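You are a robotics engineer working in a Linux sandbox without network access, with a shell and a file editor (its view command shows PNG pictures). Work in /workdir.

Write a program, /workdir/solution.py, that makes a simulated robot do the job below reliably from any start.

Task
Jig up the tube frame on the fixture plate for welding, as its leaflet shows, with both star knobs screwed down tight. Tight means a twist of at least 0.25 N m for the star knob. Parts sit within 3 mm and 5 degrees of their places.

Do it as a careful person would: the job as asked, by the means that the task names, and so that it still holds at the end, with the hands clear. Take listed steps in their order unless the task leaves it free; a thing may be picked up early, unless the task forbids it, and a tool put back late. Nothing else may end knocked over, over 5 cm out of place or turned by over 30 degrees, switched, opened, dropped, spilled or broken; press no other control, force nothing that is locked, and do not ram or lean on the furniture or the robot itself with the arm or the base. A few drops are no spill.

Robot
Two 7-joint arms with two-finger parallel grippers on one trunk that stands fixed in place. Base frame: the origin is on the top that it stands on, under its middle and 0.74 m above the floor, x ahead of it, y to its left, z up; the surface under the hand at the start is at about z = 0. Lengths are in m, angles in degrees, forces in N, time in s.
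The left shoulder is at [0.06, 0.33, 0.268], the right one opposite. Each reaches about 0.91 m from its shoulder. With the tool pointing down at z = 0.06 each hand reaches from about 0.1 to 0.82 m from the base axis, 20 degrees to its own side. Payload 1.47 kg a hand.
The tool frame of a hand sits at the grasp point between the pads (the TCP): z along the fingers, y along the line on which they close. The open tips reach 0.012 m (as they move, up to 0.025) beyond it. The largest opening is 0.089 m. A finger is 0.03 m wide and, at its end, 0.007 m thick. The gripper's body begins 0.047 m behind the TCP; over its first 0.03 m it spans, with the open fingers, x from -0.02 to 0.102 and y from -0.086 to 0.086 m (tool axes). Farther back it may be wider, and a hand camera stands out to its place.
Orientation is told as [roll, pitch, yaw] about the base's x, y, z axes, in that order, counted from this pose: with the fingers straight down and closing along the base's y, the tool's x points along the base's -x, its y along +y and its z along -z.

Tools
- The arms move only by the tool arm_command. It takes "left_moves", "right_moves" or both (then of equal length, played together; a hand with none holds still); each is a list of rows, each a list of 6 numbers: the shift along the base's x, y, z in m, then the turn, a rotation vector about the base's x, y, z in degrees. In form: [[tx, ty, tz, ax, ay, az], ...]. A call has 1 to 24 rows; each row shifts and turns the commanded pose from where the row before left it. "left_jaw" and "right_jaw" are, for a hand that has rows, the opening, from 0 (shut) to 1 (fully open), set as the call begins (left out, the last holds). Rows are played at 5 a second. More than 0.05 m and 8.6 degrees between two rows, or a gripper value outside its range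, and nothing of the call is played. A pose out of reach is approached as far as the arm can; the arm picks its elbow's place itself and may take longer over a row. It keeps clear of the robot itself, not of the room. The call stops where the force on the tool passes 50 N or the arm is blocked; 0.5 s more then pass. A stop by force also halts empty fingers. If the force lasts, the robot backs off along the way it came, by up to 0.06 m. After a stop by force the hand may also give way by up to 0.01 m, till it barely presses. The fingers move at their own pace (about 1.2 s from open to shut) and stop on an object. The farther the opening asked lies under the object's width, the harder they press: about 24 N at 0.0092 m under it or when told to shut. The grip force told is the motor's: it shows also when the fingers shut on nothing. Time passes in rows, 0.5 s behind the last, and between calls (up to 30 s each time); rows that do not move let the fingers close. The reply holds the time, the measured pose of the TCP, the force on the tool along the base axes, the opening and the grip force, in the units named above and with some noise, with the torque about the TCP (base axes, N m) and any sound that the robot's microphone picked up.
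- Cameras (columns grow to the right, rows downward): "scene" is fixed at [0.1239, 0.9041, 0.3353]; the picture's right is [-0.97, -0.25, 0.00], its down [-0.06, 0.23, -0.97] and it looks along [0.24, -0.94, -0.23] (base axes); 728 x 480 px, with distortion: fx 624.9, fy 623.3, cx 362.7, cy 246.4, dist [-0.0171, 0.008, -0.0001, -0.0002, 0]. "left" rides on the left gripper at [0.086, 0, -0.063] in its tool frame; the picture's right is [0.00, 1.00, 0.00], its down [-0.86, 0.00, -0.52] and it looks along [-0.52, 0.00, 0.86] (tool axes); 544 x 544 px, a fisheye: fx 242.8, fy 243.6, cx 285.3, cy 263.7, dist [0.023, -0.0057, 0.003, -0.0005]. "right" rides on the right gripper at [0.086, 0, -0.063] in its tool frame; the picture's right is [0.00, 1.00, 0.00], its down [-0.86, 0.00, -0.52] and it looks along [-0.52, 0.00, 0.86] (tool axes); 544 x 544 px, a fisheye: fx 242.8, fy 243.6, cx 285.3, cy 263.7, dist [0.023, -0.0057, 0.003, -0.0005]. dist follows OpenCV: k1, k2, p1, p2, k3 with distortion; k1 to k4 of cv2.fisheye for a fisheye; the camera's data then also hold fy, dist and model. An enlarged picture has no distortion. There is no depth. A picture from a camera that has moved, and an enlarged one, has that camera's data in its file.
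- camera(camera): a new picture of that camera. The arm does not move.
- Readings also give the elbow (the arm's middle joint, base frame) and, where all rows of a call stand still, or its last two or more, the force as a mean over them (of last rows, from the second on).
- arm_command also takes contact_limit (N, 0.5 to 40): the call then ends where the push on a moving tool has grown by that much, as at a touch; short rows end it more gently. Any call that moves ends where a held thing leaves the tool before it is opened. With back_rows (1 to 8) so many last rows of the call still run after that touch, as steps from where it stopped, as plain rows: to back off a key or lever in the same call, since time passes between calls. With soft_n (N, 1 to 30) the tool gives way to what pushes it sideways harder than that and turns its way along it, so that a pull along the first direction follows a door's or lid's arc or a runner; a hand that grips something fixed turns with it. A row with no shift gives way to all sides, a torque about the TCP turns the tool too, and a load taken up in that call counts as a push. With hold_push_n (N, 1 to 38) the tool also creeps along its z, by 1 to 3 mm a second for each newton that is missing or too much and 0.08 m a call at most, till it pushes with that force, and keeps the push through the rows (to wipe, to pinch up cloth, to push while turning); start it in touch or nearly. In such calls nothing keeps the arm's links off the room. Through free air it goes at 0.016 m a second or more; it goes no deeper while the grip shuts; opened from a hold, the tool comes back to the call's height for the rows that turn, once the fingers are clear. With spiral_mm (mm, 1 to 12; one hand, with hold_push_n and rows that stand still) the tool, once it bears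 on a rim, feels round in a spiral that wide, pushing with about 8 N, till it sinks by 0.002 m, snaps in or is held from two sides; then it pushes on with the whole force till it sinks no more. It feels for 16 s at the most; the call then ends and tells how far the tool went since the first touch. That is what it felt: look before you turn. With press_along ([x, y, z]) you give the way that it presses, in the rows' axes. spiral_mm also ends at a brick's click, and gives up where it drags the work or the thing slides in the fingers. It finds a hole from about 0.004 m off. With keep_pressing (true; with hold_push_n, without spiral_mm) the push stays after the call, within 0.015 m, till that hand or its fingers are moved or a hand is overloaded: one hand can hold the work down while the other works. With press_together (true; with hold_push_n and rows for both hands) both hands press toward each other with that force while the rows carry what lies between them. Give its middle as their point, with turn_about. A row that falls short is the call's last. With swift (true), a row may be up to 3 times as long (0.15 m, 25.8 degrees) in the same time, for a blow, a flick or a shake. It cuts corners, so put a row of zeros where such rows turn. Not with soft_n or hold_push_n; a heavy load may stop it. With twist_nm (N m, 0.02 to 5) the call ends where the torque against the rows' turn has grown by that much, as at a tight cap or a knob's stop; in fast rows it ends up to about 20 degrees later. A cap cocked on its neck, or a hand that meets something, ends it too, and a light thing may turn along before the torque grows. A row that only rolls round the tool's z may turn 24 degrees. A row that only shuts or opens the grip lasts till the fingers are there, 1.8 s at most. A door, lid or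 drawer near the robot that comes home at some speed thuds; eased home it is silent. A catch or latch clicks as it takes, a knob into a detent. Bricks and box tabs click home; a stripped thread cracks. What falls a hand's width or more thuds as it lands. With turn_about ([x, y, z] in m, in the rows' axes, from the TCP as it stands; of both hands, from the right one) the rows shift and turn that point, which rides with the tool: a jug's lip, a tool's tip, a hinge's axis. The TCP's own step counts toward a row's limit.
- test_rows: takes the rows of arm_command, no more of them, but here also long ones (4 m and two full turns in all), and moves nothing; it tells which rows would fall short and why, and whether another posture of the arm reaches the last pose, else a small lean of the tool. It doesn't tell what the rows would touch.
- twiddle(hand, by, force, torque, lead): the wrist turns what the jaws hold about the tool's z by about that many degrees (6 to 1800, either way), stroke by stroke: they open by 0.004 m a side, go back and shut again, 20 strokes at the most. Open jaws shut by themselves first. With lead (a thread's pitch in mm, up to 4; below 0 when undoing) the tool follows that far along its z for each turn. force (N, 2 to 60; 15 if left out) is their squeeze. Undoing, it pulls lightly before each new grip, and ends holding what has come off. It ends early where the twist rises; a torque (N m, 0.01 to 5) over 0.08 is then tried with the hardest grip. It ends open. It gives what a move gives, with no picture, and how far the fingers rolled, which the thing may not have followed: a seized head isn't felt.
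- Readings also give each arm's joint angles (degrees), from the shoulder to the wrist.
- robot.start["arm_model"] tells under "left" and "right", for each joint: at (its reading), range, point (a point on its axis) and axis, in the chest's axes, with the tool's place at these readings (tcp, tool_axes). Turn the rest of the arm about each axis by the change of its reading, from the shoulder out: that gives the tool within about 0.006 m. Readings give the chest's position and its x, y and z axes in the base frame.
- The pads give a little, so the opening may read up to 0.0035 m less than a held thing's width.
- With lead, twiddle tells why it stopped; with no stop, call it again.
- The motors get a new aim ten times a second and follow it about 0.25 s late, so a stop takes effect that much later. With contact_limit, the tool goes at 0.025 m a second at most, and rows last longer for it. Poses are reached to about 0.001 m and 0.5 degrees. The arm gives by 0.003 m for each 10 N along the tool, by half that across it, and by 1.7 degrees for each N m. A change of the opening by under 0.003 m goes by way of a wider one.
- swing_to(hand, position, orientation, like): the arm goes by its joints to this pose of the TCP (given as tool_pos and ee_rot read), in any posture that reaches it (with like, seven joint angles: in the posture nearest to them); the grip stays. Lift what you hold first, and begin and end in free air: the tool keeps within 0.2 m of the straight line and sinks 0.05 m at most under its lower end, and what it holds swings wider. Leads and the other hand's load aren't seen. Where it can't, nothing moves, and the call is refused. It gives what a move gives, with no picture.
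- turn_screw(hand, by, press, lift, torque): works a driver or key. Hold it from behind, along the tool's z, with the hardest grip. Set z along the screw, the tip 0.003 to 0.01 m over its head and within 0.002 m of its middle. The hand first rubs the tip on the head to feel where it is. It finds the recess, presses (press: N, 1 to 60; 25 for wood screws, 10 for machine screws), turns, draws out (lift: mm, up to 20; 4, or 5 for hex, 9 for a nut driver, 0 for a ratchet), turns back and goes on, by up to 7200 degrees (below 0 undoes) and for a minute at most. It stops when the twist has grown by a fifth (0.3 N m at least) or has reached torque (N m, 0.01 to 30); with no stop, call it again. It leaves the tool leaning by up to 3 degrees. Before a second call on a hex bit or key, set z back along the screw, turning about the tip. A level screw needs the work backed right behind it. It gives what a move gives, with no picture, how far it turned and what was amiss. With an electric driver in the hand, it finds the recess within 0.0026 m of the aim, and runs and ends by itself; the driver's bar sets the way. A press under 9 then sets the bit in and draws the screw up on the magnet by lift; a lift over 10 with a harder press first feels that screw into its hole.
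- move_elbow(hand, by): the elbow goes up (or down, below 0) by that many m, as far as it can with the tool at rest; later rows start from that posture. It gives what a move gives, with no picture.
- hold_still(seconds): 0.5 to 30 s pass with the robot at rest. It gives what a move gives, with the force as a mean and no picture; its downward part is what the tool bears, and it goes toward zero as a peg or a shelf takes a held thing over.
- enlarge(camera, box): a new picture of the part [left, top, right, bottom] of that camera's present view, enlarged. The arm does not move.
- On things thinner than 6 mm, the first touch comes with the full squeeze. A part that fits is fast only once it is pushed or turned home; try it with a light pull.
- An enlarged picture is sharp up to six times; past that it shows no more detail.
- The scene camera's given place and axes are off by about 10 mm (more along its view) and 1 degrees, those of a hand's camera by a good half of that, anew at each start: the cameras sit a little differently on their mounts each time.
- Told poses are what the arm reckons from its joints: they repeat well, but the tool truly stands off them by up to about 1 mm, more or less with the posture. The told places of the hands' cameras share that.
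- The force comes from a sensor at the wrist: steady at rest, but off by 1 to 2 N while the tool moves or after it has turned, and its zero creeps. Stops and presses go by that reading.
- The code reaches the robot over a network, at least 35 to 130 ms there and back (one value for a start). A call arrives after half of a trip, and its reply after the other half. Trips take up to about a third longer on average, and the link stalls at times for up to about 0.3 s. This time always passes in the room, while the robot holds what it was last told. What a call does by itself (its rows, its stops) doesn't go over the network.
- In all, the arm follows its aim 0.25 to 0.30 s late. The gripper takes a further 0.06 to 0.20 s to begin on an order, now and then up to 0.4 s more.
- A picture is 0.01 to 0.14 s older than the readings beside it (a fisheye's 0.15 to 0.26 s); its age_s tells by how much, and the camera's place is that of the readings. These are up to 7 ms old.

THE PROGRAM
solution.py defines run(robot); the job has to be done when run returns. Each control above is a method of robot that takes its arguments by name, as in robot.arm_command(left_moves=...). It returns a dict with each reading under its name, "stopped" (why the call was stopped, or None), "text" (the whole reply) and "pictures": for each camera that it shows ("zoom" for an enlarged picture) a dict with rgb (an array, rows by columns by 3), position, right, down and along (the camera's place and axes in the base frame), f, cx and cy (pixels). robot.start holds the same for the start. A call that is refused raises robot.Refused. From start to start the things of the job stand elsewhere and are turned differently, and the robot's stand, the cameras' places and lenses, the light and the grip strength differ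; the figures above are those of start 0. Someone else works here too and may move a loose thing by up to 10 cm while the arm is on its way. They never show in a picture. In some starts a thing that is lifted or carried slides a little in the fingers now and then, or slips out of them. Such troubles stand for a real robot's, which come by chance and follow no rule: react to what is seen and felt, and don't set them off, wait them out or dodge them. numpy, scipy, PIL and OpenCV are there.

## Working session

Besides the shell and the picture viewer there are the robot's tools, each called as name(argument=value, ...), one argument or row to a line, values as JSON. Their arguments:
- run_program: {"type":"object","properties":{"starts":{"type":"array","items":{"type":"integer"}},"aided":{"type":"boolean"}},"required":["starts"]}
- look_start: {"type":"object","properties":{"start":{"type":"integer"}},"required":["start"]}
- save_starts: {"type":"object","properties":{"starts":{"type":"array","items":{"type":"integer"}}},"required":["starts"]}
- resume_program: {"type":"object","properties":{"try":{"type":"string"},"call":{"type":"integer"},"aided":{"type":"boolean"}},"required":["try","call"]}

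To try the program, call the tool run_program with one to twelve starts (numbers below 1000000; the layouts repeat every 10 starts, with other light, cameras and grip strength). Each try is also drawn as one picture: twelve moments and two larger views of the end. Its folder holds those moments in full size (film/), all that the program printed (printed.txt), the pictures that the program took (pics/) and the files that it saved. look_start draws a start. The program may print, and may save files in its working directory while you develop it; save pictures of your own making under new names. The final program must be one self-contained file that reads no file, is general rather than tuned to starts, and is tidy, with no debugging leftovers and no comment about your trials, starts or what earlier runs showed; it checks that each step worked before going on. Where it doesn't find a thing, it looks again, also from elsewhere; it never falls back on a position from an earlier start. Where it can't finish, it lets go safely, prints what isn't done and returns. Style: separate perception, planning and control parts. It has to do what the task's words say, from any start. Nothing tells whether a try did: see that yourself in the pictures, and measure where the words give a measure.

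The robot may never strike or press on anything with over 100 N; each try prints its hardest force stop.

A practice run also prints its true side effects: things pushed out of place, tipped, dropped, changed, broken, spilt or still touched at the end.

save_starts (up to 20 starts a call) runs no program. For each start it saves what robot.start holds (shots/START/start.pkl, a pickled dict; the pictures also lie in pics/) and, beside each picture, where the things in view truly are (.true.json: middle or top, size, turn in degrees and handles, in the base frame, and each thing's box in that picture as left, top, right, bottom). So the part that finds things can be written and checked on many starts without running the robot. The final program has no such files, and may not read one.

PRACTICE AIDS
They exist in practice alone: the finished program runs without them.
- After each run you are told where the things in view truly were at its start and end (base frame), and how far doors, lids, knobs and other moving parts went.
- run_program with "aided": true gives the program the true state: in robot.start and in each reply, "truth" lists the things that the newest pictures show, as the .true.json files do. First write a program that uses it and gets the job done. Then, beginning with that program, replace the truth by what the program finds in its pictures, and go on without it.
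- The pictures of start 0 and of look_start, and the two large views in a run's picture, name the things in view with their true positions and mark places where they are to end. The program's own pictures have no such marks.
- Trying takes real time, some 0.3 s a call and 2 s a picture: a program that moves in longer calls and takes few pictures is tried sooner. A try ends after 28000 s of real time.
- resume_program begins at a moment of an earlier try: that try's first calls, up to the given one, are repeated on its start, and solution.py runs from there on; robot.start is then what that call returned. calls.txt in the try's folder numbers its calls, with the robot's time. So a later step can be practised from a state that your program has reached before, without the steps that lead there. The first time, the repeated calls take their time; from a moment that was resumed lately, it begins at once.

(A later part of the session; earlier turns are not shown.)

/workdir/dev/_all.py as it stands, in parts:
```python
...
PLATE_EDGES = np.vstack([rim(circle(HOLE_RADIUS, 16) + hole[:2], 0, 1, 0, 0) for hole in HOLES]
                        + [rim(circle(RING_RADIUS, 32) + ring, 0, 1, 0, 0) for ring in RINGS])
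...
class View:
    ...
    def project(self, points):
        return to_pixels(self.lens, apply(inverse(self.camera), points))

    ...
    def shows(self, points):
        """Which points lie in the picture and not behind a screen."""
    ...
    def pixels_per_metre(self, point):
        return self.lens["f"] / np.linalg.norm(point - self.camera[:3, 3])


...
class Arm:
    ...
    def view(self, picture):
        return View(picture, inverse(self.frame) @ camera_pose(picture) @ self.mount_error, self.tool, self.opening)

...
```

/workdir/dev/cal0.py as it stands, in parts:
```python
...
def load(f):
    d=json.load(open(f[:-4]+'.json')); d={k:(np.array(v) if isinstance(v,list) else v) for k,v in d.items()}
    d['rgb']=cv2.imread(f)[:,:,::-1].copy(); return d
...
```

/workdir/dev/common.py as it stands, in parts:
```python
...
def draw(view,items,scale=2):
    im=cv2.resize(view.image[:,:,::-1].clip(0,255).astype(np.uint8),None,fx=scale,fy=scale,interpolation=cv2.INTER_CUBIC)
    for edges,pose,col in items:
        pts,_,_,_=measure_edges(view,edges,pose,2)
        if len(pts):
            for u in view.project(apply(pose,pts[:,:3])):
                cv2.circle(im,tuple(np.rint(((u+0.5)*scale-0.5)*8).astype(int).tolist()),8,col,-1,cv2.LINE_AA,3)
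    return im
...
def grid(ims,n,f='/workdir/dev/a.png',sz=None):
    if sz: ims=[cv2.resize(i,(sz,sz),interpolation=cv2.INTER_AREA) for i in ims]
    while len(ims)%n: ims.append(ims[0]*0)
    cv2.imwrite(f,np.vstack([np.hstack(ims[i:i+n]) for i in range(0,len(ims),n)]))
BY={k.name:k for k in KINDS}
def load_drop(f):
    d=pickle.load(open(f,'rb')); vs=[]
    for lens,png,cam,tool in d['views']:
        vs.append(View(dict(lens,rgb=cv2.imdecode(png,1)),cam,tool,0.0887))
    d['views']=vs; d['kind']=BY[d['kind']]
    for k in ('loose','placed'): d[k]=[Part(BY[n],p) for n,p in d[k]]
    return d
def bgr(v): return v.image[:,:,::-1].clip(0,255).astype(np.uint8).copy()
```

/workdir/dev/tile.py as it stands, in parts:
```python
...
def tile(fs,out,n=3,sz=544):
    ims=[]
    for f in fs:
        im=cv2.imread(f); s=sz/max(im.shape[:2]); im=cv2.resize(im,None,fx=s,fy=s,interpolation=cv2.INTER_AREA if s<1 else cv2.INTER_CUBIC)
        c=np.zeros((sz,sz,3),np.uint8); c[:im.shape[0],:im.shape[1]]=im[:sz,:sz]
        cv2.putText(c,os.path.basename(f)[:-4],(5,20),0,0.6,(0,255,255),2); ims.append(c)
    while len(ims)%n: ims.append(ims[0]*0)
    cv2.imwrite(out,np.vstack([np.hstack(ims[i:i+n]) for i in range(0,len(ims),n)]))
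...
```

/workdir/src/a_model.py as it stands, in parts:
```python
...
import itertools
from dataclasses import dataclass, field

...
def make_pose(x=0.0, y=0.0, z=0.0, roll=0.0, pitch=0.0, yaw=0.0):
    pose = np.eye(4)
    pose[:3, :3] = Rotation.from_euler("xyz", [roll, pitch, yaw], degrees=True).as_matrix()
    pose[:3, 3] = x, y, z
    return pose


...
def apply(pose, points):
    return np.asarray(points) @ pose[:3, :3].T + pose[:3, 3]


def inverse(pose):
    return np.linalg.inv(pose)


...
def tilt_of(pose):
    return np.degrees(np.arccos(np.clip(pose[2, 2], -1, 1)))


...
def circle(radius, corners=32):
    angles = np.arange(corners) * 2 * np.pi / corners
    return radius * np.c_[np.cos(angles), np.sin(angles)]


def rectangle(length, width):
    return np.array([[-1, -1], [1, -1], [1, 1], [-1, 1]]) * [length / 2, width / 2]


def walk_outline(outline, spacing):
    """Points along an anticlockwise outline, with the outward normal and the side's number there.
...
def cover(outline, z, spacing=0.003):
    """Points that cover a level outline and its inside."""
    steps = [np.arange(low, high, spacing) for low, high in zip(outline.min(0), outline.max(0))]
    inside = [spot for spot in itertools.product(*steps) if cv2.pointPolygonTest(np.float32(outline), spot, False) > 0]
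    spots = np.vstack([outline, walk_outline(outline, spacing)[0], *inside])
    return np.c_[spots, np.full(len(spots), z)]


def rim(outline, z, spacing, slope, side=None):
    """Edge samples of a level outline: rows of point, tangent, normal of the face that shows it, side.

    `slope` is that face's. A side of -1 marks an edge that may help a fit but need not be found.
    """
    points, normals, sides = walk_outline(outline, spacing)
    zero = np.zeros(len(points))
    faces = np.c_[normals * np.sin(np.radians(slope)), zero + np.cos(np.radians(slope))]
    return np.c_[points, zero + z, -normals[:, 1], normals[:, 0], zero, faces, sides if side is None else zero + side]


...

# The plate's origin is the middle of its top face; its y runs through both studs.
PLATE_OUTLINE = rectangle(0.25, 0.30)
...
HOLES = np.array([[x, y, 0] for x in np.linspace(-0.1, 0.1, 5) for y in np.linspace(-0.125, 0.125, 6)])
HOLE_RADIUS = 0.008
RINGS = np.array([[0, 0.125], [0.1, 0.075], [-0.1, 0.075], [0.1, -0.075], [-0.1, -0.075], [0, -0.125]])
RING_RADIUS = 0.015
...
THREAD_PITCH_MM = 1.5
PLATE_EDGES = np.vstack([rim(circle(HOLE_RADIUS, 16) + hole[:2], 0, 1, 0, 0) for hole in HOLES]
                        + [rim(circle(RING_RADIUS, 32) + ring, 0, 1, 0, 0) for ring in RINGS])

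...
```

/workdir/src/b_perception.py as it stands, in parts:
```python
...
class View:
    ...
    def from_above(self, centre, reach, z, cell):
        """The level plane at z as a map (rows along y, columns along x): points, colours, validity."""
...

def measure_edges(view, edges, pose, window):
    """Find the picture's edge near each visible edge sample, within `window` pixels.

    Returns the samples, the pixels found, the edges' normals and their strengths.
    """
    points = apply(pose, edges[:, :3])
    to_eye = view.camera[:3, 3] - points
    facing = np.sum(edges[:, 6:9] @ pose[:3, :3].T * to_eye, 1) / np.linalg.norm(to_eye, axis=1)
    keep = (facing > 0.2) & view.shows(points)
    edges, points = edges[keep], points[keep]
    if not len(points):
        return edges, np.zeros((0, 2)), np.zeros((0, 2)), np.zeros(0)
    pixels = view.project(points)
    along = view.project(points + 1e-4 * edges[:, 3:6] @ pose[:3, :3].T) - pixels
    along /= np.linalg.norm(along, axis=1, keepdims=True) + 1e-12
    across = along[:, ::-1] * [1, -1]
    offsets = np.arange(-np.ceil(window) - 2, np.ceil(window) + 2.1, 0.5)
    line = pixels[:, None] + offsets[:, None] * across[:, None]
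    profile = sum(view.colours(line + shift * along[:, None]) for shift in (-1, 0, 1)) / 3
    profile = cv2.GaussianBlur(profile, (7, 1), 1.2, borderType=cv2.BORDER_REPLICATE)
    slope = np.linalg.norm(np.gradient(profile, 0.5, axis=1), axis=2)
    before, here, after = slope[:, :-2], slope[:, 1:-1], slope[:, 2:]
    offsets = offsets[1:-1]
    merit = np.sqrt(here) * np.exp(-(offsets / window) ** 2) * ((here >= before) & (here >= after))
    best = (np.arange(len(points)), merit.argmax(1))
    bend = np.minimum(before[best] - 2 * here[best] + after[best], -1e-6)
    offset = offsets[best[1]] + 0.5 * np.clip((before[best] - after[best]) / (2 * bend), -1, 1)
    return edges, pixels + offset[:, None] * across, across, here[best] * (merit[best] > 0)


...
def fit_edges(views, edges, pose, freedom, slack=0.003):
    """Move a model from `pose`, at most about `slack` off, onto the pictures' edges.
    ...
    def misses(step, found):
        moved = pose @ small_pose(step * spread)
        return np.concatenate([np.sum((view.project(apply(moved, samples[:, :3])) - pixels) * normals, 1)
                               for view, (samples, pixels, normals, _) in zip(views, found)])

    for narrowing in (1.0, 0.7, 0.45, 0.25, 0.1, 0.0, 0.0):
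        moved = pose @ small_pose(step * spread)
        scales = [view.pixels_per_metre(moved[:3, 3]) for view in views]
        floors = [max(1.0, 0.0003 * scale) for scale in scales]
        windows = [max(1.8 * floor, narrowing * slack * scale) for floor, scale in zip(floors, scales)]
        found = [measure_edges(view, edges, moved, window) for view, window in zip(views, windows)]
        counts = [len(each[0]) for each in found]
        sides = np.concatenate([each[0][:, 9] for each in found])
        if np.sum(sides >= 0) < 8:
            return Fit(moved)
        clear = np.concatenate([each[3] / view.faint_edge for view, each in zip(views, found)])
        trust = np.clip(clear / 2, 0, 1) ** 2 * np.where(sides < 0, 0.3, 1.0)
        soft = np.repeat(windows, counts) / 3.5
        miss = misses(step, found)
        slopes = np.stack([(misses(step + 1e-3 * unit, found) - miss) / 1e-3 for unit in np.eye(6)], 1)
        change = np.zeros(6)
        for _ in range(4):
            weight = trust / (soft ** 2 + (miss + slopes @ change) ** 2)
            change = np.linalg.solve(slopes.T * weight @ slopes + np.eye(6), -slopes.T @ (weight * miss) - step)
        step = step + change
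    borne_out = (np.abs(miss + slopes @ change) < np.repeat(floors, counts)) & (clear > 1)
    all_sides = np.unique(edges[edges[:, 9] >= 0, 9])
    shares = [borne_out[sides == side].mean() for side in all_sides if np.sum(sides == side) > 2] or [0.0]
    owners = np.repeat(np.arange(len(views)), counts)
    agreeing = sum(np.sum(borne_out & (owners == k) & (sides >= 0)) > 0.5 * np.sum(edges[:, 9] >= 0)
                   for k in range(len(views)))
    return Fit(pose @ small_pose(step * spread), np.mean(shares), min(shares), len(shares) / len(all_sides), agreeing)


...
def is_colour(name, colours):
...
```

View /workdir/start0/pics/000_scene.png

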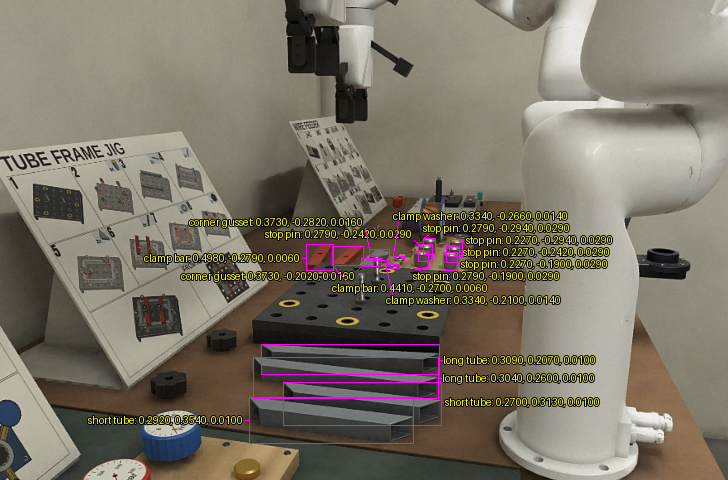

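```bash
cd /workdir && cat > dev/t9.py <<'E'
exec(open('/workdir/dev/common.py').read())
fs=sorted(glob.glob('/workdir/runs/015_start*/drop_*.pkl'))
for i,f in enumerate(fs):
    d=pickle.load(open(f,'rb'))
    known=[p for n,p in d['loose']+d['placed'] if n==d['kind']]
    mine=[t for t in d['truth'] if t['name']==d['kind']]
    H={'stop pin':0.0225}.get(d['kind'],BY[d['kind']].height/2)
    new=[t for t in mine if not any(np.linalg.norm(np.array(t['centre'])-p[:3,3]+[0,0,H])<0.012 for p in known)]
    new.sort(key=lambda t:np.linalg.norm(np.array(t['centre'][:2])-d['spot'][:2]))
    t=new[0] if new else None
    print(i,f.split('/')[3][9:],d['kind'].split()[-1][:4]+d['kind'][0],d['how'][0],len(d['views']),(np.round(1e3*np.array(t['centre'])).astype(int).tolist(),round(t['tilt']),int(1e3*np.linalg.norm(np.array(t['centre'][:2])-d['spot'][:2]))) if t else None, sep=' ')
E
python3 dev/t9.py | paste - - | column -t -s$'\t'
```

```text
bash: column: command not found
```

```bash
cd /workdir && python3 dev/t9.py | tr -d ',[]()' | paste -d'|' - - -
```

```text
0 11 pins n 8 315 -184 33 132 64|1 11 pins n 8 315 -184 33 132 93|2 11 pins n 8 232 -259 36 90 34
3 11 pins n 8 232 -259 36 90 33|4 11 pins n 8 232 -259 36 90 34|5 11 pins n 8 232 -260 36 90 33
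6 11 pins n 8 232 -260 36 90 33|7 11 pins n 8 232 -260 36 90 33|8 11 pins n 8 232 -260 36 90 34
9 11 pins n 8 232 -260 36 90 34|10 11 pins n 8 232 -260 36 90 33|11 11 tubes m 8 314 99 44 90 86
12 11 tubes m 8 300 282 10 90 76|13 11 gussc m 8 326 -158 18 103 55|14 11 gussc m 8 325 -154 18 90 15
15 11 barc m 8 433 -271 6 0 34|16 11 barc m 8 380 -177 30 166 53|17 11 knobs m 8 None
18 12 washc m 8 323 44 36 180 21|19 12 washc m 8 338 -84 66 90 21|20 12 knobs m 8 None
21 12 knobs m 8 None|22 13 pins m 8 325 117 57 0 23|23 13 pins m 8 259 -176 37 90 141
24 13 pins m 8 258 -172 47 0 70|25 13 tubes m 8 337 179 10 0 10|26 13 tubes m 8 277 313 10 90 47
27 13 gussc m 8 330 -157 11 27 84|28 13 gussc m 8 330 -154 10 23 51|29 13 barc m 8 440 -287 6 0 54
30 13 barc m 8 388 -126 40 0 18|31 13 knobs m 8 None|32 13 knobs m 8 None
33 16 pins m 8 250 -50 57 0 28|34 16 pins m 8 411 -76 57 0 21|35 16 pins m 8 255 -184 47 0 37
36 16 pins m 8 246 -260 47 0 39|37 16 tubes m 8 324 206 10 90 104|38 16 tubes m 8 324 206 10 90 9
39 16 gussc m 8 374 -99 38 180 8|40 16 gussc m 8 296 42 38 0 9|41 16 barc m 8 320 -179 35 98 107
42 16 barc m 8 484 -264 6 0 46|43 17 washc m 8 371 -165 6 180 99|44 17 washc m 8 324 -172 12 151 75
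45 17 knobs m 8 None|46 17 knobs m 8 None|47 18 tubel n 8 372 191 10 0 81
48 18 tubel n 8 None|49 18 tubel n 8 None|50 18 tubel n 8 None
51 18 washc m 8 358 25 36 180 31|52 18 washc m 8 330 -177 14 0 53|53 18 knobs n 8 None
54 18 knobs m 8 None|55 19 pins m 8 301 68 47 90 17|56 19 pins m 8 296 -149 13 90 50
57 19 pins m 8 296 -149 13 90 33|58 19 pins m 8 310 -83 47 90 116|59 19 pins m 8 255 -169 36 92 9
60 19 pins m 8 297 -150 12 90 22|61 19 tubel m 8 276 105 44 0 5|62 19 tubel m 8 384 82 44 0 17
63 19 tubes m 8 247 293 10 90 104|64 19 tubes m 8 291 233 10 180 45|65 19 gussc m 8 344 -101 38 180 39
66 19 barc m 8 442 -224 6 0 27|67 19 barc m 8 434 -141 39 14 37|68 19 knobs m 8 None
69 19 knobs m 8 None|70 20 pins m 8 292 -105 57 0 54|71 20 pins m 8 314 -66 57 0 50
72 20 pins m 8 245 -62 47 90 97|73 20 pins m 8 343 -180 25 115 38|74 20 pins m 8 248 -156 39 68 38
75 20 pins m 8 253 -248 47 0 26|76 20 tubel m 8 282 125 44 0 15|77 20 tubel m 8 366 102 44 90 28
78 20 tubes m 8 307 12 44 180 42|79 20 tubes m 8 297 271 10 90 56|80 20 barc m 8 400 -72 40 0 44
81 20 barc m 8 436 -201 25 13 50|82 20 washc m 8 346 -38 39 165 19|83 20 knobs m 8 None
84 20 knobs m 8 None||
```

```bash
cd /workdir && cat > dev/dset.py <<'E'
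FS=sorted(glob.glob('/workdir/runs/015_start*/drop_*.pkl'))
def truth_of(d):
    kind=d['kind']; known=[p.pose for p in d['loose']+d['placed'] if p.kind is kind]
    mine=[t for t in d['truth'] if t['name']==kind.name]
    H=kind.length/2
    new=[t for t in mine if not any(np.linalg.norm(np.array(t['centre'])-p[:3,3]+[0,0,H])<0.012 for p in known)]
    new.sort(key=lambda t:np.linalg.norm(np.array(t['centre'][:2])-d['spot'][:2]))
    return new
def crop(view,pt,r,sz=240,im=None,scale=1):
    u=(view.project(np.array(pt))+0.5)*scale; h=r*view.pixels_per_metre(np.array(pt))*scale
    im=bgr(view) if im is None else im
    M=np.array([[2*h/sz,0,u[0]-h],[0,2*h/sz,u[1]-h]])
    return cv2.warpAffine(im,M,(sz,sz),flags=cv2.WARP_INVERSE_MAP|cv2.INTER_CUBIC)
E
cat > dev/t10.py <<'E'
exec(open('/workdir/dev/common.py').read()); exec(open('/workdir/dev/dset.py').read())
ims=[]
for i in [0,2,11,12,13,14,16,17,19,20,21,22,23,24,27,31,32,35,41,44,45,46,53,54,55,56,67,68,69,73,74,82,83,84,43]:
    d=load_drop(FS[i]); t=truth_of(d); pt=t[0]['centre'] if t else d['spot']
    r=0.09 if not t else max(0.045,d['kind'].radius+0.01)
    vs=[v for v in d['views'][::2] if v.shows(np.array([pt]))[0]] or d['views']
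    v=min(vs,key=lambda v:np.linalg.norm(v.camera[:2,3]-np.array(pt)[:2]))
    im=crop(v,pt,r,200); cv2.putText(im,str(i),(3,18),0,0.6,(0,255,255),2); ims.append(im)
grid(ims,7)
E
python3 dev/t10.py
```

```text
(no output)
```

View /workdir/dev/a.png

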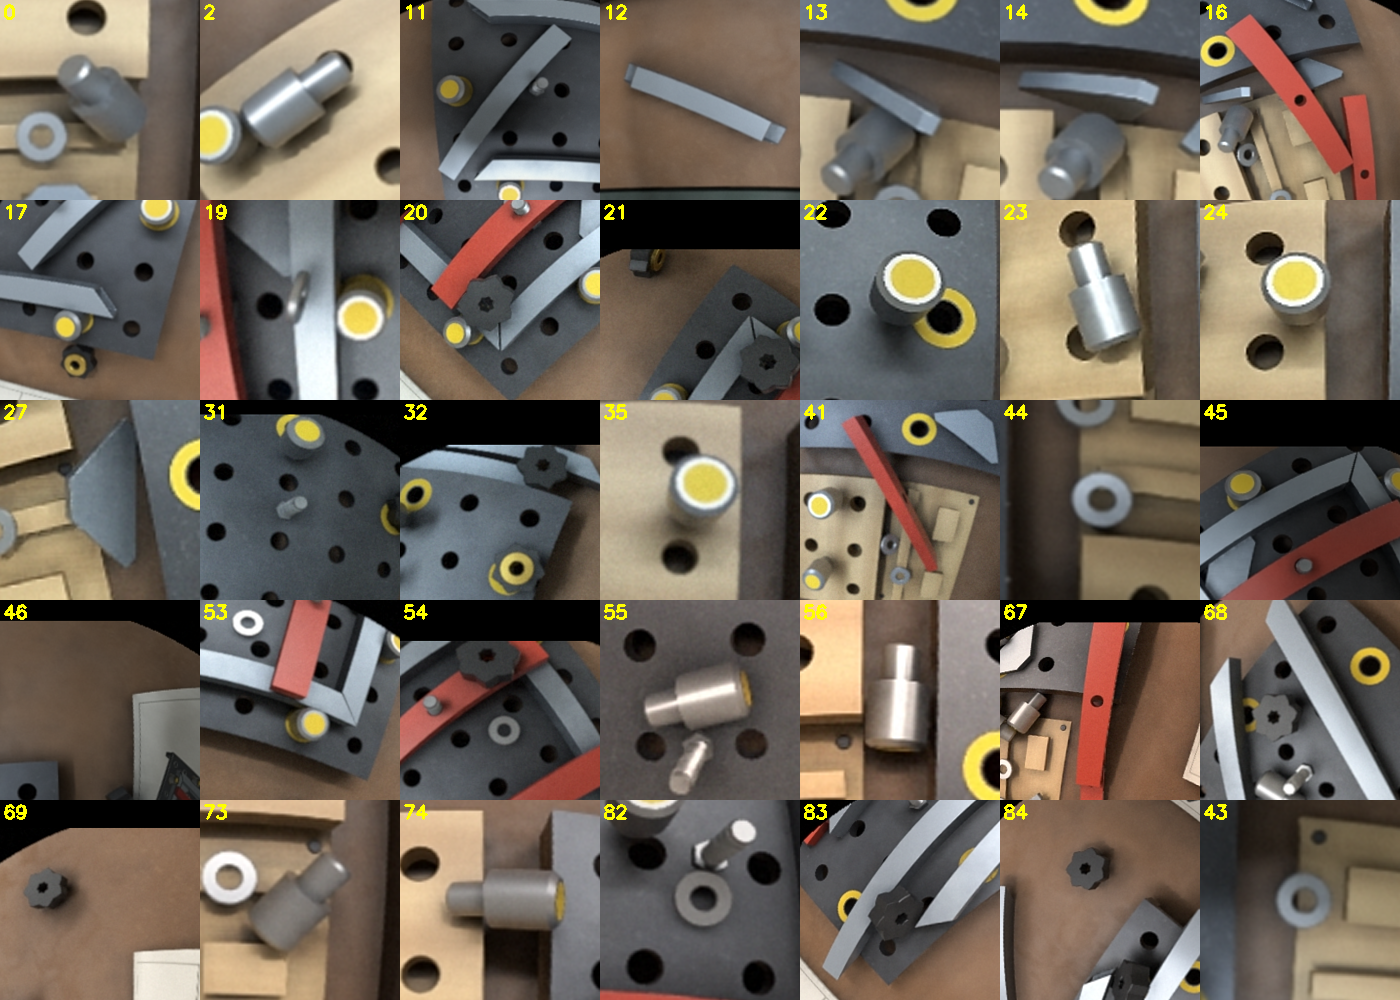

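```bash
cd /workdir && cp -r src dev/src_v1 && python3 - <<'E'
s=open('src/a_model.py').read()
a=s.index('def rim(outline'); b=s.index('# The plate\'s origin')
new='''# A sample of an edge: the two faces that meet there, and the side of the model that it belongs to.
# A side of -1 may help a fit but need not be found. A smooth edge shows only as a silhouette.
EDGE = np.dtype([("point", float, 3), ("tangent", float, 3), ("faces", float, (2, 3)), ("side", int), ("smooth", bool)])


def rim(outline, z, spacing, slopes, first_side=0, one_side=False):
    """Edge samples of a level outline, between faces of two slopes (0: a top, 180: a bottom)."""
    points, normals, sides = walk_outline(outline, spacing)
    edges = np.zeros(len(points), EDGE)
    edges["point"][:, :2], edges["point"][:, 2] = points, z
    edges["tangent"][:, :2] = normals[:, ::-1] * [-1, 1]
    edges["faces"][..., :2] = normals[:, None] * np.sin(np.radians(slopes))[:, None]
    edges["faces"][..., 2] = np.cos(np.radians(slopes))
    edges["side"] = first_side + (0 if one_side else sides)
    return edges


def uprights(outline, top, bottom, first_side):
    """Edge samples down the corners of an outline; those of a round one are smooth."""
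    normals, heights = walk_outline(outline, 1.0)[1], np.arange(bottom + 0.001, top, 0.002)
    edges = np.zeros((len(heights), len(outline)), EDGE)
    edges["point"][..., :2], edges["point"][..., 2] = outline, heights[:, None]
    edges["tangent"][..., 2] = 1
    edges["faces"][..., :2] = np.stack([normals, np.roll(normals, 1, axis=0)], 1)
    edges["smooth"] = len(outline) >= 8
    edges["side"] = first_side + (0 if len(outline) >= 8 else np.arange(len(outline)))
    return edges.ravel()


# ======================================================================================
# The kit: its parts, and their places as the leaflet shows them
# ======================================================================================


@dataclass(eq=False)
class Kind:
    """A kind of part. Its origin is the middle of its top face; jaws close along its y."""
    name: str
    outline: np.ndarray      # of the body, seen from above
    height: float            # of the body
    turns: int               # how many turns about z look alike; 0 for a round part
    colour: str
    grip_depth: float        # how far below its top the finger tips take it
    entry: float             # how far above its place it may first touch the jig
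    bore: np.ndarray = None  # outline of the hole in its top face
    face: np.ndarray = None  # the outline that stands out on top, if not the body's
    chamfer: float = 0.0     # from that face down to the body's outline
    shank: float = 0.0       # length of the round shank under the body
    shank_radius: float = 0.0

    def __post_init__(self):
        self.radius = np.linalg.norm(self.outline, axis=1).max()
        self.width = np.ptp(self.outline[:, 1])
        self.length = self.height + self.shank
        self.middle = np.array([0, 0, -self.length / 2])
        self.is_long = self.radius > 0.05
        self.face = self.outline if self.face is None else self.face
        layers = [cover(self.outline, z) for z in np.linspace(0, -self.height, 2 + int(self.height / 0.01))]
        layers += [cover(circle(self.shank_radius, 12), -self.length)] if self.shank else []
        self.cloud = np.vstack(layers)
        points, normals, _ = walk_outline(self.outline, self.radius / 4)
        self.core = np.c_[points - min(0.003 + self.chamfer, self.width / 8) * normals, np.full(len(points), -self.height / 2)]
        self.edges = np.concatenate(list(self.trace_edges()))

    def trace_edges(self):
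        spacing, face_below = 0.004 if self.is_long else 0.002, self.outline if self.shank else self.face
        yield rim(self.face, 0, spacing, (0, 45 if self.chamfer else 90))
        yield rim(face_below, -self.height, spacing, (90, 180), 10)
        yield uprights(self.outline, -self.chamfer, -self.height, 20)
        if self.chamfer:
            yield rim(self.outline, -self.chamfer, spacing, (45, 90), 30, True)
        if self.bore is not None:
            yield rim(self.bore, 0, spacing, (0, 0), 31, True)
            yield rim(circle(0.005, 20) if self.shank else self.bore, -self.length, spacing, (180, 180), 32, True)
        if self.shank > 0.01:
            yield rim(circle(self.shank_radius - 0.001, 20), -self.length, spacing, (90, 180), 33, True)
            yield uprights(circle(self.shank_radius), -self.height - 0.003, -self.length, 34)
        elif self.shank:
            yield rim(circle(self.shank_radius), -self.length, spacing, (130, 180), 35)

    def edges_at(self, pose):
        """Its edges as they count for views from above: those of faces that look up must be found."""
        up, edges = pose[2, :3], self.edges.copy()
        rise = (edges["faces"] @ up).max(1)
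        edges["side"][np.where(edges["smooth"], np.abs(rise) > 0.6, rise < 0.45)] = -1
        return edges[(np.abs(edges["tangent"] @ up) < 0.8) & (rise > -0.7)]


def mitred(length):
    half = length / 2
    return np.array([[-half, -0.01], [half, -0.01], [half - 0.02, 0.01], [0.02 - half, 0.01]])


def star(radius):
    """A seven-lobed outline with one tip on its y axis."""
    return circle(radius, 28)[:, ::-1] * [-1, 1] * np.tile([1, 0.903, 0.805, 0.903], 7)[:, None]


PIN = Kind("stop pin", circle(0.0125), 0.0273, 0, "steel", 0.021, 0.018,
           face=circle(0.008), chamfer=0.0025, shank=0.018, shank_radius=0.0078)
LONG_TUBE = Kind("long tube", mitred(0.223), 0.020, 1, "steel", 0.017, 0.025)
SHORT_TUBE = Kind("short tube", mitred(0.173), 0.020, 1, "steel", 0.017, 0.025)
GUSSET = Kind("corner gusset", np.array([[-31.1, -15.9], [31.1, -15.9], [36, -11], [9.1, 15.9],
                                         [-9.1, 15.9], [-36, -11]]) / 1000, 0.008, 1, "steel", 0.007, 0.020)
BAR = Kind("clamp bar", rectangle(0.172, 0.025), 0.012, 2, "red", 0.010, 0.025, bore=circle(0.0055, 20))
WASHER = Kind("clamp washer", circle(0.012), 0.004, 0, "steel", 0.004, 0.013,
              bore=circle(0.006, 20), face=circle(0.0115))
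KNOB = Kind("star knob", star(0.02), 0.016, 7, "black", 0.015, 0.009,
            bore=star(0.00595), face=star(0.0195), shank=0.004, shank_radius=0.012)
KINDS = (PIN, LONG_TUBE, SHORT_TUBE, GUSSET, BAR, WASHER, KNOB)
TUBES = (LONG_TUBE, SHORT_TUBE)

'''
s=s[:a]+new+s[b:]
s=s.replace('''PLATE_EDGES = np.vstack([rim(circle(HOLE_RADIUS, 16) + hole[:2], 0, 1, 0, 0) for hole in HOLES]
                        + [rim(circle(RING_RADIUS, 32) + ring, 0, 1, 0, 0) for ring in RINGS])''','''PLATE_EDGES = np.concatenate([rim(circle(HOLE_RADIUS, 16) + hole[:2], 0, 1, (0, 0), one_side=True) for hole in HOLES]
                             + [rim(circle(RING_RADIUS) + ring, 0, 1, (0, 0), one_side=True) for ring in RINGS])''')
s=s.replace('from dataclasses import dataclass, field','from dataclasses import dataclass')
open('src/a_model.py','w').write(s)

s=open('src/b_perception.py').read()
s=s.replace('''    points = apply(pose, edges[:, :3])
    to_eye = view.camera[:3, 3] - points
    facing = np.sum(edges[:, 6:9] @ pose[:3, :3].T * to_eye, 1) / np.linalg.norm(to_eye, axis=1)
    keep = (facing > 0.2) & view.shows(points)
    edges, points = edges[keep], points[keep]
''','''    to_eye = apply(inverse(pose), view.camera[:3, 3]) - edges["point"]
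    facing = np.einsum("nfk,nk->fn", edges["faces"], to_eye) / np.linalg.norm(to_eye, axis=1)
    edges = edges[np.where(edges["smooth"], facing.prod(0) < 0, facing.max(0) > 0.2)]
    edges = edges[view.shows(apply(pose, edges["point"]))]
    points = apply(pose, edges["point"])
''')
s=s.replace('edges[:, 3:6] @','edges["tangent"] @').replace('samples[:, :3]','samples["point"]').replace('each[0][:, 9]','each[0]["side"]')
s=s.replace('''    all_sides = np.unique(edges[edges[:, 9] >= 0, 9])
''','''    needed = edges["side"][edges["side"] >= 0]
    all_sides = np.flatnonzero(np.bincount(needed) > 2)
''').replace('> 0.5 * np.sum(edges[:, 9] >= 0)','> 0.5 * np.sum((edges["side"] >= 0) & ~edges["smooth"])')
open('src/b_perception.py','w').write(s)
E
cat > dev/finder.py <<'E'
DIRECTIONS = 12


class Relief:
    """What several views show of a block of space over the table: edges by direction, and colours."""

    def __init__(self, views, centre, reach, top, cell):
        self.step = np.array([cell, cell, max(0.003, 1.5 * cell)])
        count = round(reach / cell)
        self.origin = np.r_[np.asarray(centre[:2]) - count * cell, 0.0]
        self.shape = (int(top / self.step[2]) + 1, 2 * count + 1, 2 * count + 1)
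        names = sorted({kind.colour for kind in KINDS})
        total = np.zeros((*self.shape, 3 + len(names)), np.float32)
        for view in views:
            self.add(view, total, names)
        total[..., 1:] /= np.maximum(total[..., :1], min(len(views), 2))
        twice = 2 * np.pi * np.arange(DIRECTIONS) / DIRECTIONS
        self.edges = [np.int16(250 * (total[..., 1] * np.cos(angle) + total[..., 2] * np.sin(angle))).ravel() for angle in twice]
        self.colours = {name: np.int16(250 * total[..., 3 + k]).ravel() for k, name in enumerate(names)}

    def add(self, view, total, names):
        eye, cell, z = view.camera[:3, 3], self.step[0], 0.03
        reach = cell * (self.shape[1] - 1) / 2
        fine = cell / 2
        points, colours, valid = view.from_above(self.origin[:2] + reach, 1.3 * reach + 0.02, z, fine)
        along_y, along_x = np.gradient(cv2.GaussianBlur(colours, (0, 0), 0.7), axis=(0, 1))
        xx, yy, xy = np.sum(along_x ** 2, 2), np.sum(along_y ** 2, 2), np.sum(along_x * along_y, 2)
        maps = [cv2.GaussianBlur(part / (xx + yy + FAINT), (0, 0), BLUR) for part in (yy - xx, -2 * xy)]
        maps = np.dstack([np.ones_like(xx), *maps, *(is_colour(name, colours) for name in names)]) * valid[..., None]
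        for level in range(self.shape[0]):
            scale = (eye[2] - z) / (eye[2] - level * self.step[2])
            corner = (eye[:2] + scale * (self.origin[:2] - eye[:2]) - points[0, 0, :2]) / fine
            total[level] += cv2.warpAffine(np.float32(maps), np.c_[np.eye(2) * scale * cell / fine, corner], self.shape[1:],
                                           flags=cv2.WARP_INVERSE_MAP | cv2.INTER_LINEAR)

    def matches(self, kind, lie, most):
        """The best places and turns about the vertical for a part that lies this way up: (score, pose)."""
        edges = kind.edges_at(lie)
        level = (edges["faces"] @ lie[2, :3]).prod(1) < 0
        edges = edges[(edges["side"] >= 0) & (level | ~edges["smooth"])]
        weights = np.cumsum(np.bincount(edges["side"])[edges["side"]] ** -0.5)
        edges = edges[np.searchsorted(weights, (np.arange(48) + 0.5) / 48 * weights[-1])]
        core = kind.core[::len(kind.core) // 8]
        lie = lie @ make_pose(*-kind.middle)
        heights = apply(lie, kind.cloud)[:, 2]
        lie = make_pose(z=-heights.min()) @ lie
        levels = self.shape[0] - int(np.ptp(heights) / self.step[2]) - 2
        if levels < 1: return []
        margin = int(np.hypot(*apply(lie, kind.cloud)[:, :2].T).max() / self.step[0]) + 2
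        rows = self.shape[1]
        first = margin * (rows + 1)
        size = levels * rows * rows - 2 * first
        best, best_yaw = np.zeros(size, np.float32), np.zeros(size, np.float32)

        def gather(volumes, points):
            total = np.zeros(size, np.int16)
            for volume, start in zip(volumes, first + np.rint(points / self.step).astype(int) @ [1, rows, rows * rows]):
                total += volume[start:start + size]
            return total / np.float32(250 * len(points))

        period = 360 if abs(lie[2, 2]) < 0.999 else 360 / kind.turns if kind.turns else 1
        for yaw in np.arange(0, period, np.degrees(1.5 / margin)):
            pose = make_pose(yaw=yaw) @ lie
            tangents = edges["tangent"] @ pose[:3, :3].T
            directions = np.rint(np.arctan2(tangents[:, 1], tangents[:, 0]) / np.pi * DIRECTIONS).astype(int) % DIRECTIONS
            score = gather([self.edges[k] for k in directions], apply(pose, edges["point"]))
            score *= 0.4 + 0.6 * gather(itertools.repeat(self.colours[kind.colour]), apply(pose, core))
            np.putmask(best_yaw, score > best, yaw)
            np.maximum(best, score, out=best)
        best, best_yaw = (np.pad(each, first).reshape(levels, rows, rows)[:, margin:-margin, margin:-margin] for each in (best, best_yaw))
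        found, clear = [], int(0.012 / self.step[0])
        for _ in range(most):
            k, j, i = peak = np.unravel_index(best.argmax(), best.shape)
            spot = self.origin + self.step * [i + margin, j + margin, k]
            found.append((best[peak], make_pose(*spot, yaw=best_yaw[peak]) @ lie))
            best[:, max(0, j - clear):j + clear + 1, max(0, i - clear):i + clear + 1] = 0
        return found
FAINT, BLUR = 16, 1.5

def lies(kind):
    """The ways up in which a part may come to rest, level or leaning."""
    last = 180 if kind.shank else 90
    if kind.turns == 0 or kind is KNOB:
        return [make_pose(roll=roll) @ make_pose(yaw=spin) for roll in range(0, last + 1, 15)
                for spin in ((0, 17, 34) if kind is KNOB and roll % 180 else (0,))]
    if kind.is_long:
        return [make_pose(roll=roll, pitch=pitch) for roll in ((0, 30, 60, 90) if kind is BAR else range(-90, 91, 30)) for pitch in (0, 6, 12, 18, 25)]
    return [make_pose(roll=roll, pitch=pitch) for roll in range(-90, 91, 18) for pitch in (0, 12, 24, 38, 52)]

ANY_WAY = (0.01, 0.01, 0.01, 15, 15, 15)
def search(views, kind, centre, reach, ways, tries=60, dbg=None):
    cell = np.clip(kind.radius / 12, 0.002, 0.004)
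    t0=time.time()
    relief = Relief(views, centre, reach + kind.radius + 0.015, 0.105, cell)
    t1=time.time()
    rough = sorted((m for lie in ways for m in relief.matches(kind, lie, 8)), key=lambda m: -m[0])
    t2=time.time()
    if dbg is not None: dbg.update(rough=rough,t=(t1-t0,t2-t1))
    return rough
E
cat > dev/t11.py <<'E'
exec(open('/workdir/dev/common.py').read()); exec(open('/workdir/dev/dset.py').read()); exec(open('/workdir/dev/finder.py').read())
for i in map(int,sys.argv[1:]):
    d=load_drop(FS[i]); t=truth_of(d); kind=d['kind']; dbg={}
    rough=search(d['views'][::2],kind,d['spot'],0.13,lies(kind),dbg=dbg)
    if not t: print(i,kind.name,dbg['t']); continue
    c=np.array(t[0]['centre'])
    hits=[(k,round(float(s),2),round(tilt_of(p)),round(1e3*np.linalg.norm(apply(p,kind.middle)-c))) for k,(s,p) in enumerate(rough) if np.linalg.norm(apply(p,kind.middle)-c)<0.012]
    print(i,kind.name,round(t[0]['tilt']),np.round(dbg['t'],1),'top %.2f'%rough[0][0],hits[:4],flush=True)
E
python3 dev/t11.py 0 2 11 12 13 14 16 19 22 23 27 41 44 55 56 67 73 74 82
```

```text
0 stop pin 132 [0.5 4. ] top 0.60 [(69, 0.26, 150, 12), (72, 0.25, 135, 2), (84, 0.23, 165, 10)]
2 stop pin 90 [0.5 4. ] top 0.63 [(18, 0.32, 90, 11), (26, 0.3, 75, 11), (29, 0.28, 150, 11), (38, 0.27, 135, 1)]
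11 short tube 90 [0.2 2.6] top 0.61 [(4, 0.58, 90, 4), (38, 0.49, 90, 4), (56, 0.47, 60, 5), (95, 0.44, 60, 8)]
12 short tube 90 [0.2 3.1] top 0.49 [(0, 0.49, 30, 8), (2, 0.46, 90, 1), (3, 0.46, 0, 3), (4, 0.46, 60, 5)]
13 corner gusset 103 [0.3 5.3] top 0.44 []
14 corner gusset 90 [0.2 4.6] top 0.52 [(237, 0.29, 90, 5), (244, 0.29, 76, 9), (287, 0.28, 79, 6)]
16 clamp bar 166 [0.2 1.6] top 0.55 [(2, 0.49, 12, 2), (6, 0.41, 6, 4), (7, 0.41, 32, 4), (8, 0.4, 18, 3)]
19 clamp washer 90 [0.6 2. ] top 0.60 []
22 stop pin 0 [0.6 4.6] top 0.55 [(0, 0.55, 15, 8), (1, 0.54, 0, 4), (2, 0.42, 30, 12), (8, 0.35, 30, 10)]
23 stop pin 90 [0.6 4.6] top 0.46 [(8, 0.37, 90, 3), (12, 0.36, 105, 5), (63, 0.29, 150, 9), (92, 0.24, 135, 10)]
27 corner gusset 27 [0.4 5.7] top 0.39 [(0, 0.39, 36, 3), (1, 0.37, 18, 3), (2, 0.36, 22, 3), (3, 0.35, 18, 2)]
41 clamp bar 98 [0.3 2. ] top 0.48 [(0, 0.48, 90, 3), (1, 0.45, 90, 7), (2, 0.44, 90, 4), (3, 0.43, 60, 9)]
44 clamp washer 151 [0.7 2.4] top 0.63 [(6, 0.56, 30, 2), (10, 0.54, 15, 2), (15, 0.52, 45, 4), (17, 0.51, 0, 2)]
55 stop pin 90 [0.6 4.2] top 0.41 [(20, 0.33, 90, 5), (61, 0.28, 75, 5)]
56 stop pin 90 [0.6 4.9] top 0.41 []
67 clamp bar 14 [0.3 2.4] top 0.52 [(0, 0.52, 32, 4), (1, 0.49, 35, 5), (2, 0.49, 12, 5), (3, 0.47, 18, 1)]
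73 stop pin 115 [0.5 4.2] top 0.53 [(56, 0.28, 105, 2)]
74 stop pin 68 [0.6 4.7] top 0.55 [(38, 0.26, 75, 3), (50, 0.24, 60, 2), (78, 0.2, 135, 4), (87, 0.2, 150, 6)]
82 clamp washer 165 [0.6 2.5] top 0.65 [(5, 0.54, 15, 3), (9, 0.52, 0, 3), (10, 0.5, 30, 2), (22, 0.46, 45, 2)]
```

```bash
cd /workdir && python3 - <<'E'
s=open('dev/finder.py').read()
s=s.replace('def __init__(self, views, centre, reach, top, cell):','def __init__(self, views, known, centre, reach, top, cell):')
s=s.replace('self.add(view, total, names)','self.add(view, known, total, names)').replace('def add(self, view, total, names):','def add(self, view, known, total, names):')
s=s.replace('''        maps = [cv2.GaussianBlur(part / (xx + yy + FAINT), (0, 0), BLUR) for part in (yy - xx, -2 * xy)]
''','''        fresh = np.ones_like(xx)
        for edges, pose in known:
            edges = facing_edges(view, edges, pose)
            ends = [apply(pose, edges["point"] + 0.002 * way * edges["tangent"]) - eye for way in (-1, 1)]
            lines = np.stack([(eye + end * (z - eye[2]) / end[:, 2:] - points[0, 0])[:, :2] / fine for end in ends], 1)
            cv2.polylines(fresh, np.int32(np.rint(lines)), False, 0.0, 3)
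        maps = [cv2.GaussianBlur(fresh * part / (xx + yy + FAINT), (0, 0), BLUR) for part in (yy - xx, -2 * xy)]
''')
s=s.replace('def search(views, kind, centre','def search(views, known, kind, centre').replace('Relief(views, centre','Relief(views, known, centre')
open('dev/finder.py','w').write(s)
s=open('src/b_perception.py').read()
s=s.replace('''def measure_edges(''','''def facing_edges(view, edges, pose):
    """The edge samples that a model turns toward the camera."""
    to_eye = apply(inverse(pose), view.camera[:3, 3]) - edges["point"]
    facing = np.einsum("nfk,nk->fn", edges["faces"], to_eye) / np.linalg.norm(to_eye, axis=1)
    return edges[np.where(edges["smooth"], facing.prod(0) < 0, facing.max(0) > 0.2)]


def measure_edges(''')
s=s.replace('''    to_eye = apply(inverse(pose), view.camera[:3, 3]) - edges["point"]
    facing = np.einsum("nfk,nk->fn", edges["faces"], to_eye) / np.linalg.norm(to_eye, axis=1)
    edges = edges[np.where(edges["smooth"], facing.prod(0) < 0, facing.max(0) > 0.2)]
    edges = edges[view''','''    edges = facing_edges(view, edges, pose)
    edges = edges[view''')
open('src/b_perception.py','w').write(s)
E
cat >> dev/dset.py <<'E'
def known_of(d):
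    return [(PLATE_EDGES,d['plate'])]+[(p.kind.edges_at(p.pose),p.pose) for p in d['loose']+d['placed']]
E
cat > dev/t11.py <<'E'
exec(open('/workdir/dev/common.py').read()); exec(open('/workdir/dev/dset.py').read()); exec(open('/workdir/dev/finder.py').read())
ims=[]
for i in map(int,sys.argv[1:]):
    d=load_drop(FS[i]); t=truth_of(d); kind=d['kind']; dbg={}; views=d['views'][::2]
    rough=search(views,known_of(d),kind,d['spot'],0.13,lies(kind),dbg=dbg)
    c=np.array(t[0]['centre']) if t else np.zeros(3)
    hits=[(k,round(float(s),2),round(tilt_of(p)),round(1e3*np.linalg.norm(apply(p,kind.middle)-c))) for k,(s,p) in enumerate(rough) if np.linalg.norm(apply(p,kind.middle)-c)<0.008]
    t0=time.time(); fits=[]
    for k,(s,p) in enumerate(rough[:60]):
        f=fit_edges(views,kind.edges_at(p),p,ANY_WAY,0.004); f=fit_edges(views,kind.edges_at(f.pose),f.pose,ANY_WAY,0.002)
        fits.append((f,k))
    fits.sort(key=lambda fk:-fk[0].support)
    print(i,kind.name,round(t[0]['tilt']) if t else None,'top %.2f'%rough[0][0],hits[:2],round(time.time()-t0),'|',[(k,'%.2f %.2f'%(f.support,f.weakest),round(tilt_of(f.pose)),round(1e3*np.linalg.norm(apply(f.pose,kind.middle)-c))) for f,k in fits[:3]],flush=True)
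E
python3 dev/t11.py 0 2 11 12 13 14 16 19 22 23 > dev/o1.txt & python3 dev/t11.py 27 41 44 55 56 67 73 74 82 > dev/o2.txt; wait; cat dev/o1.txt dev/o2.txt | tr -d ",'"
```

```text
0 stop pin 132 top 0.32 [(11 0.24 135 5) (46 0.17 45 1)] 6 | [(11 0.81 0.59 132 2) (17 0.64 0.45 73 18) (9 0.63 0.50 151 11)]
2 stop pin 90 top 0.41 [(22 0.26 135 2) (58 0.19 180 8)] 5 | [(19 0.84 0.69 132 112) (0 0.83 0.66 132 111) (1 0.83 0.66 132 112)]
11 short tube 90 top 0.44 [(0 0.44 90 4) (1 0.4 60 5)] 6 | [(0 1.00 0.99 91 2) (1 1.00 0.99 89 2) (2 1.00 0.99 89 2)]
12 short tube 90 top 0.49 [(1 0.46 90 1) (2 0.46 0 3)] 5 | [(29 1.00 1.00 91 187) (37 1.00 1.00 91 187) (56 1.00 1.00 91 187)]
13 corner gusset 103 top 0.35 [(159 0.24 18 6) (218 0.23 0 7)] 5 | [(18 0.66 0.33 69 145) (21 0.61 0.40 59 141) (33 0.60 0.25 97 61)]
14 corner gusset 90 top 0.52 [(77 0.29 90 5) (103 0.28 79 6)] 6 | [(0 0.92 0.58 9 72) (1 0.92 0.58 9 72) (2 0.92 0.58 9 72)]
16 clamp bar 166 top 0.55 [(2 0.45 12 2) (6 0.39 18 3)] 6 | [(0 1.00 0.99 1 109) (1 1.00 0.99 1 109) (4 1.00 0.99 1 109)]
19 clamp washer 90 top 0.45 [] 4 | [(1 0.85 0.47 5 133) (0 0.85 0.46 5 133) (5 0.84 0.45 5 133)]
22 stop pin 0 top 0.45 [(0 0.45 0 4) (7 0.26 15 7)] 4 | [(2 0.97 0.86 0 2) (22 0.97 0.86 0 2) (7 0.97 0.85 0 2)]
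23 stop pin 90 top 0.37 [(0 0.37 90 3) (1 0.36 105 5)] 6 | [(0 0.89 0.75 88 2) (1 0.89 0.73 88 2) (13 0.64 0.07 105 113)]
27 corner gusset 27 top 0.38 [(0 0.38 36 3) (1 0.37 18 3)] 5 | [(4 0.82 0.50 26 2) (5 0.82 0.50 26 2) (8 0.82 0.50 26 2)]
41 clamp bar 98 top 0.41 [(0 0.41 90 3) (1 0.38 90 7)] 7 | [(0 0.86 0.67 98 2) (1 0.86 0.67 98 2) (3 0.86 0.67 98 2)]
44 clamp washer 151 top 0.63 [(4 0.56 30 2) (5 0.54 15 2)] 4 | [(0 1.00 1.00 1 47) (1 0.99 0.97 1 47) (3 0.99 0.97 1 47)]
55 stop pin 90 top 0.32 [(0 0.32 90 5) (1 0.27 75 5)] 5 | [(1 0.84 0.65 89 2) (0 0.84 0.67 89 2) (51 0.65 0.53 153 15)]
56 stop pin 90 top 0.28 [] 6 | [(30 0.70 0.25 79 74) (4 0.65 0.36 85 20) (14 0.64 0.59 154 13)]
67 clamp bar 14 top 0.46 [(0 0.46 32 4) (1 0.46 35 5)] 6 | [(0 0.97 0.87 14 2) (1 0.97 0.87 14 2) (2 0.97 0.87 14 2)]
73 stop pin 115 top 0.47 [(24 0.25 105 2) (68 0.18 120 3)] 5 | [(1 0.99 0.94 0 97) (0 0.99 0.93 0 97) (4 0.99 0.93 0 97)]
74 stop pin 68 top 0.49 [(21 0.26 75 3) (26 0.24 60 2)] 4 | [(0 0.99 0.95 0 114) (1 0.99 0.95 0 114) (4 0.99 0.95 0 114)]
82 clamp washer 165 top 0.63 [(3 0.54 15 3) (5 0.52 0 3)] 5 | [(3 0.88 0.70 11 2) (6 0.82 0.69 13 2) (5 0.81 0.62 15 2)]
```

```bash
cd /workdir && cat > dev/t12.py <<'E'
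exec(open('/workdir/dev/common.py').read()); exec(open('/workdir/dev/dset.py').read()); exec(open('/workdir/dev/finder.py').read())
ims=[]
for i in map(int,sys.argv[1:]):
    d=load_drop(FS[i]); t=truth_of(d); kind=d['kind']; views=d['views'][::2]; c=np.array(t[0]['centre'])
    rough=search(views,known_of(d),kind,c,0.004,lies(kind))
    rough=[r for r in rough if np.linalg.norm(apply(r[1],kind.middle)-c)<0.012]
    fits=[]
    for k,(s,p) in enumerate(rough[:40]):
        f=fit_edges(views,kind.edges_at(p),p,ANY_WAY,0.004); f=fit_edges(views,kind.edges_at(f.pose),f.pose,ANY_WAY,0.002)
        fits.append((f,k,s))
    fits.sort(key=lambda fk:-fk[0].support)
    print(i,kind.name,round(t[0]['tilt']),[(k,'%.2f|%.2f %.2f'%(s,f.support,f.weakest),round(tilt_of(f.pose)),np.round(1e3*(apply(f.pose,kind.middle)-c),1).tolist()) for f,k,s in fits[:2]],flush=True)
    if not fits: continue
    p=fits[0][0].pose
    for v in [v for v in d['views'][1::2]]:
        e=kind.edges_at(p); sc=3
        im=draw(v,[(e[e['side']>=0],p,(0,255,0)),(e[e['side']<0],p,(255,0,255))],sc)
        ims.append(crop(v,c,kind.radius+0.02,330,im,sc))
grid(ims,4)
E
python3 dev/t12.py 2 55 56 14
```

```text
2 stop pin 90 [(6, '0.21|0.84 0.42', 88, [-0.7, 0.8, 2.2]), (7, '0.21|0.54 0.31', 28, [-6.6, -6.6, -6.6])]Traceback (most recent call last):
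  File "/workdir/dev/t12.py", line 17, in <module>
    im=draw(v,[(e[e['side']>=0],p,(0,255,0)),(e[e['side']<0],p,(255,0,255))],sc)
  File "<string>", line 18, in draw
IndexError: too many indices for array: array is 1-dimensional, but 2 were indexed
```

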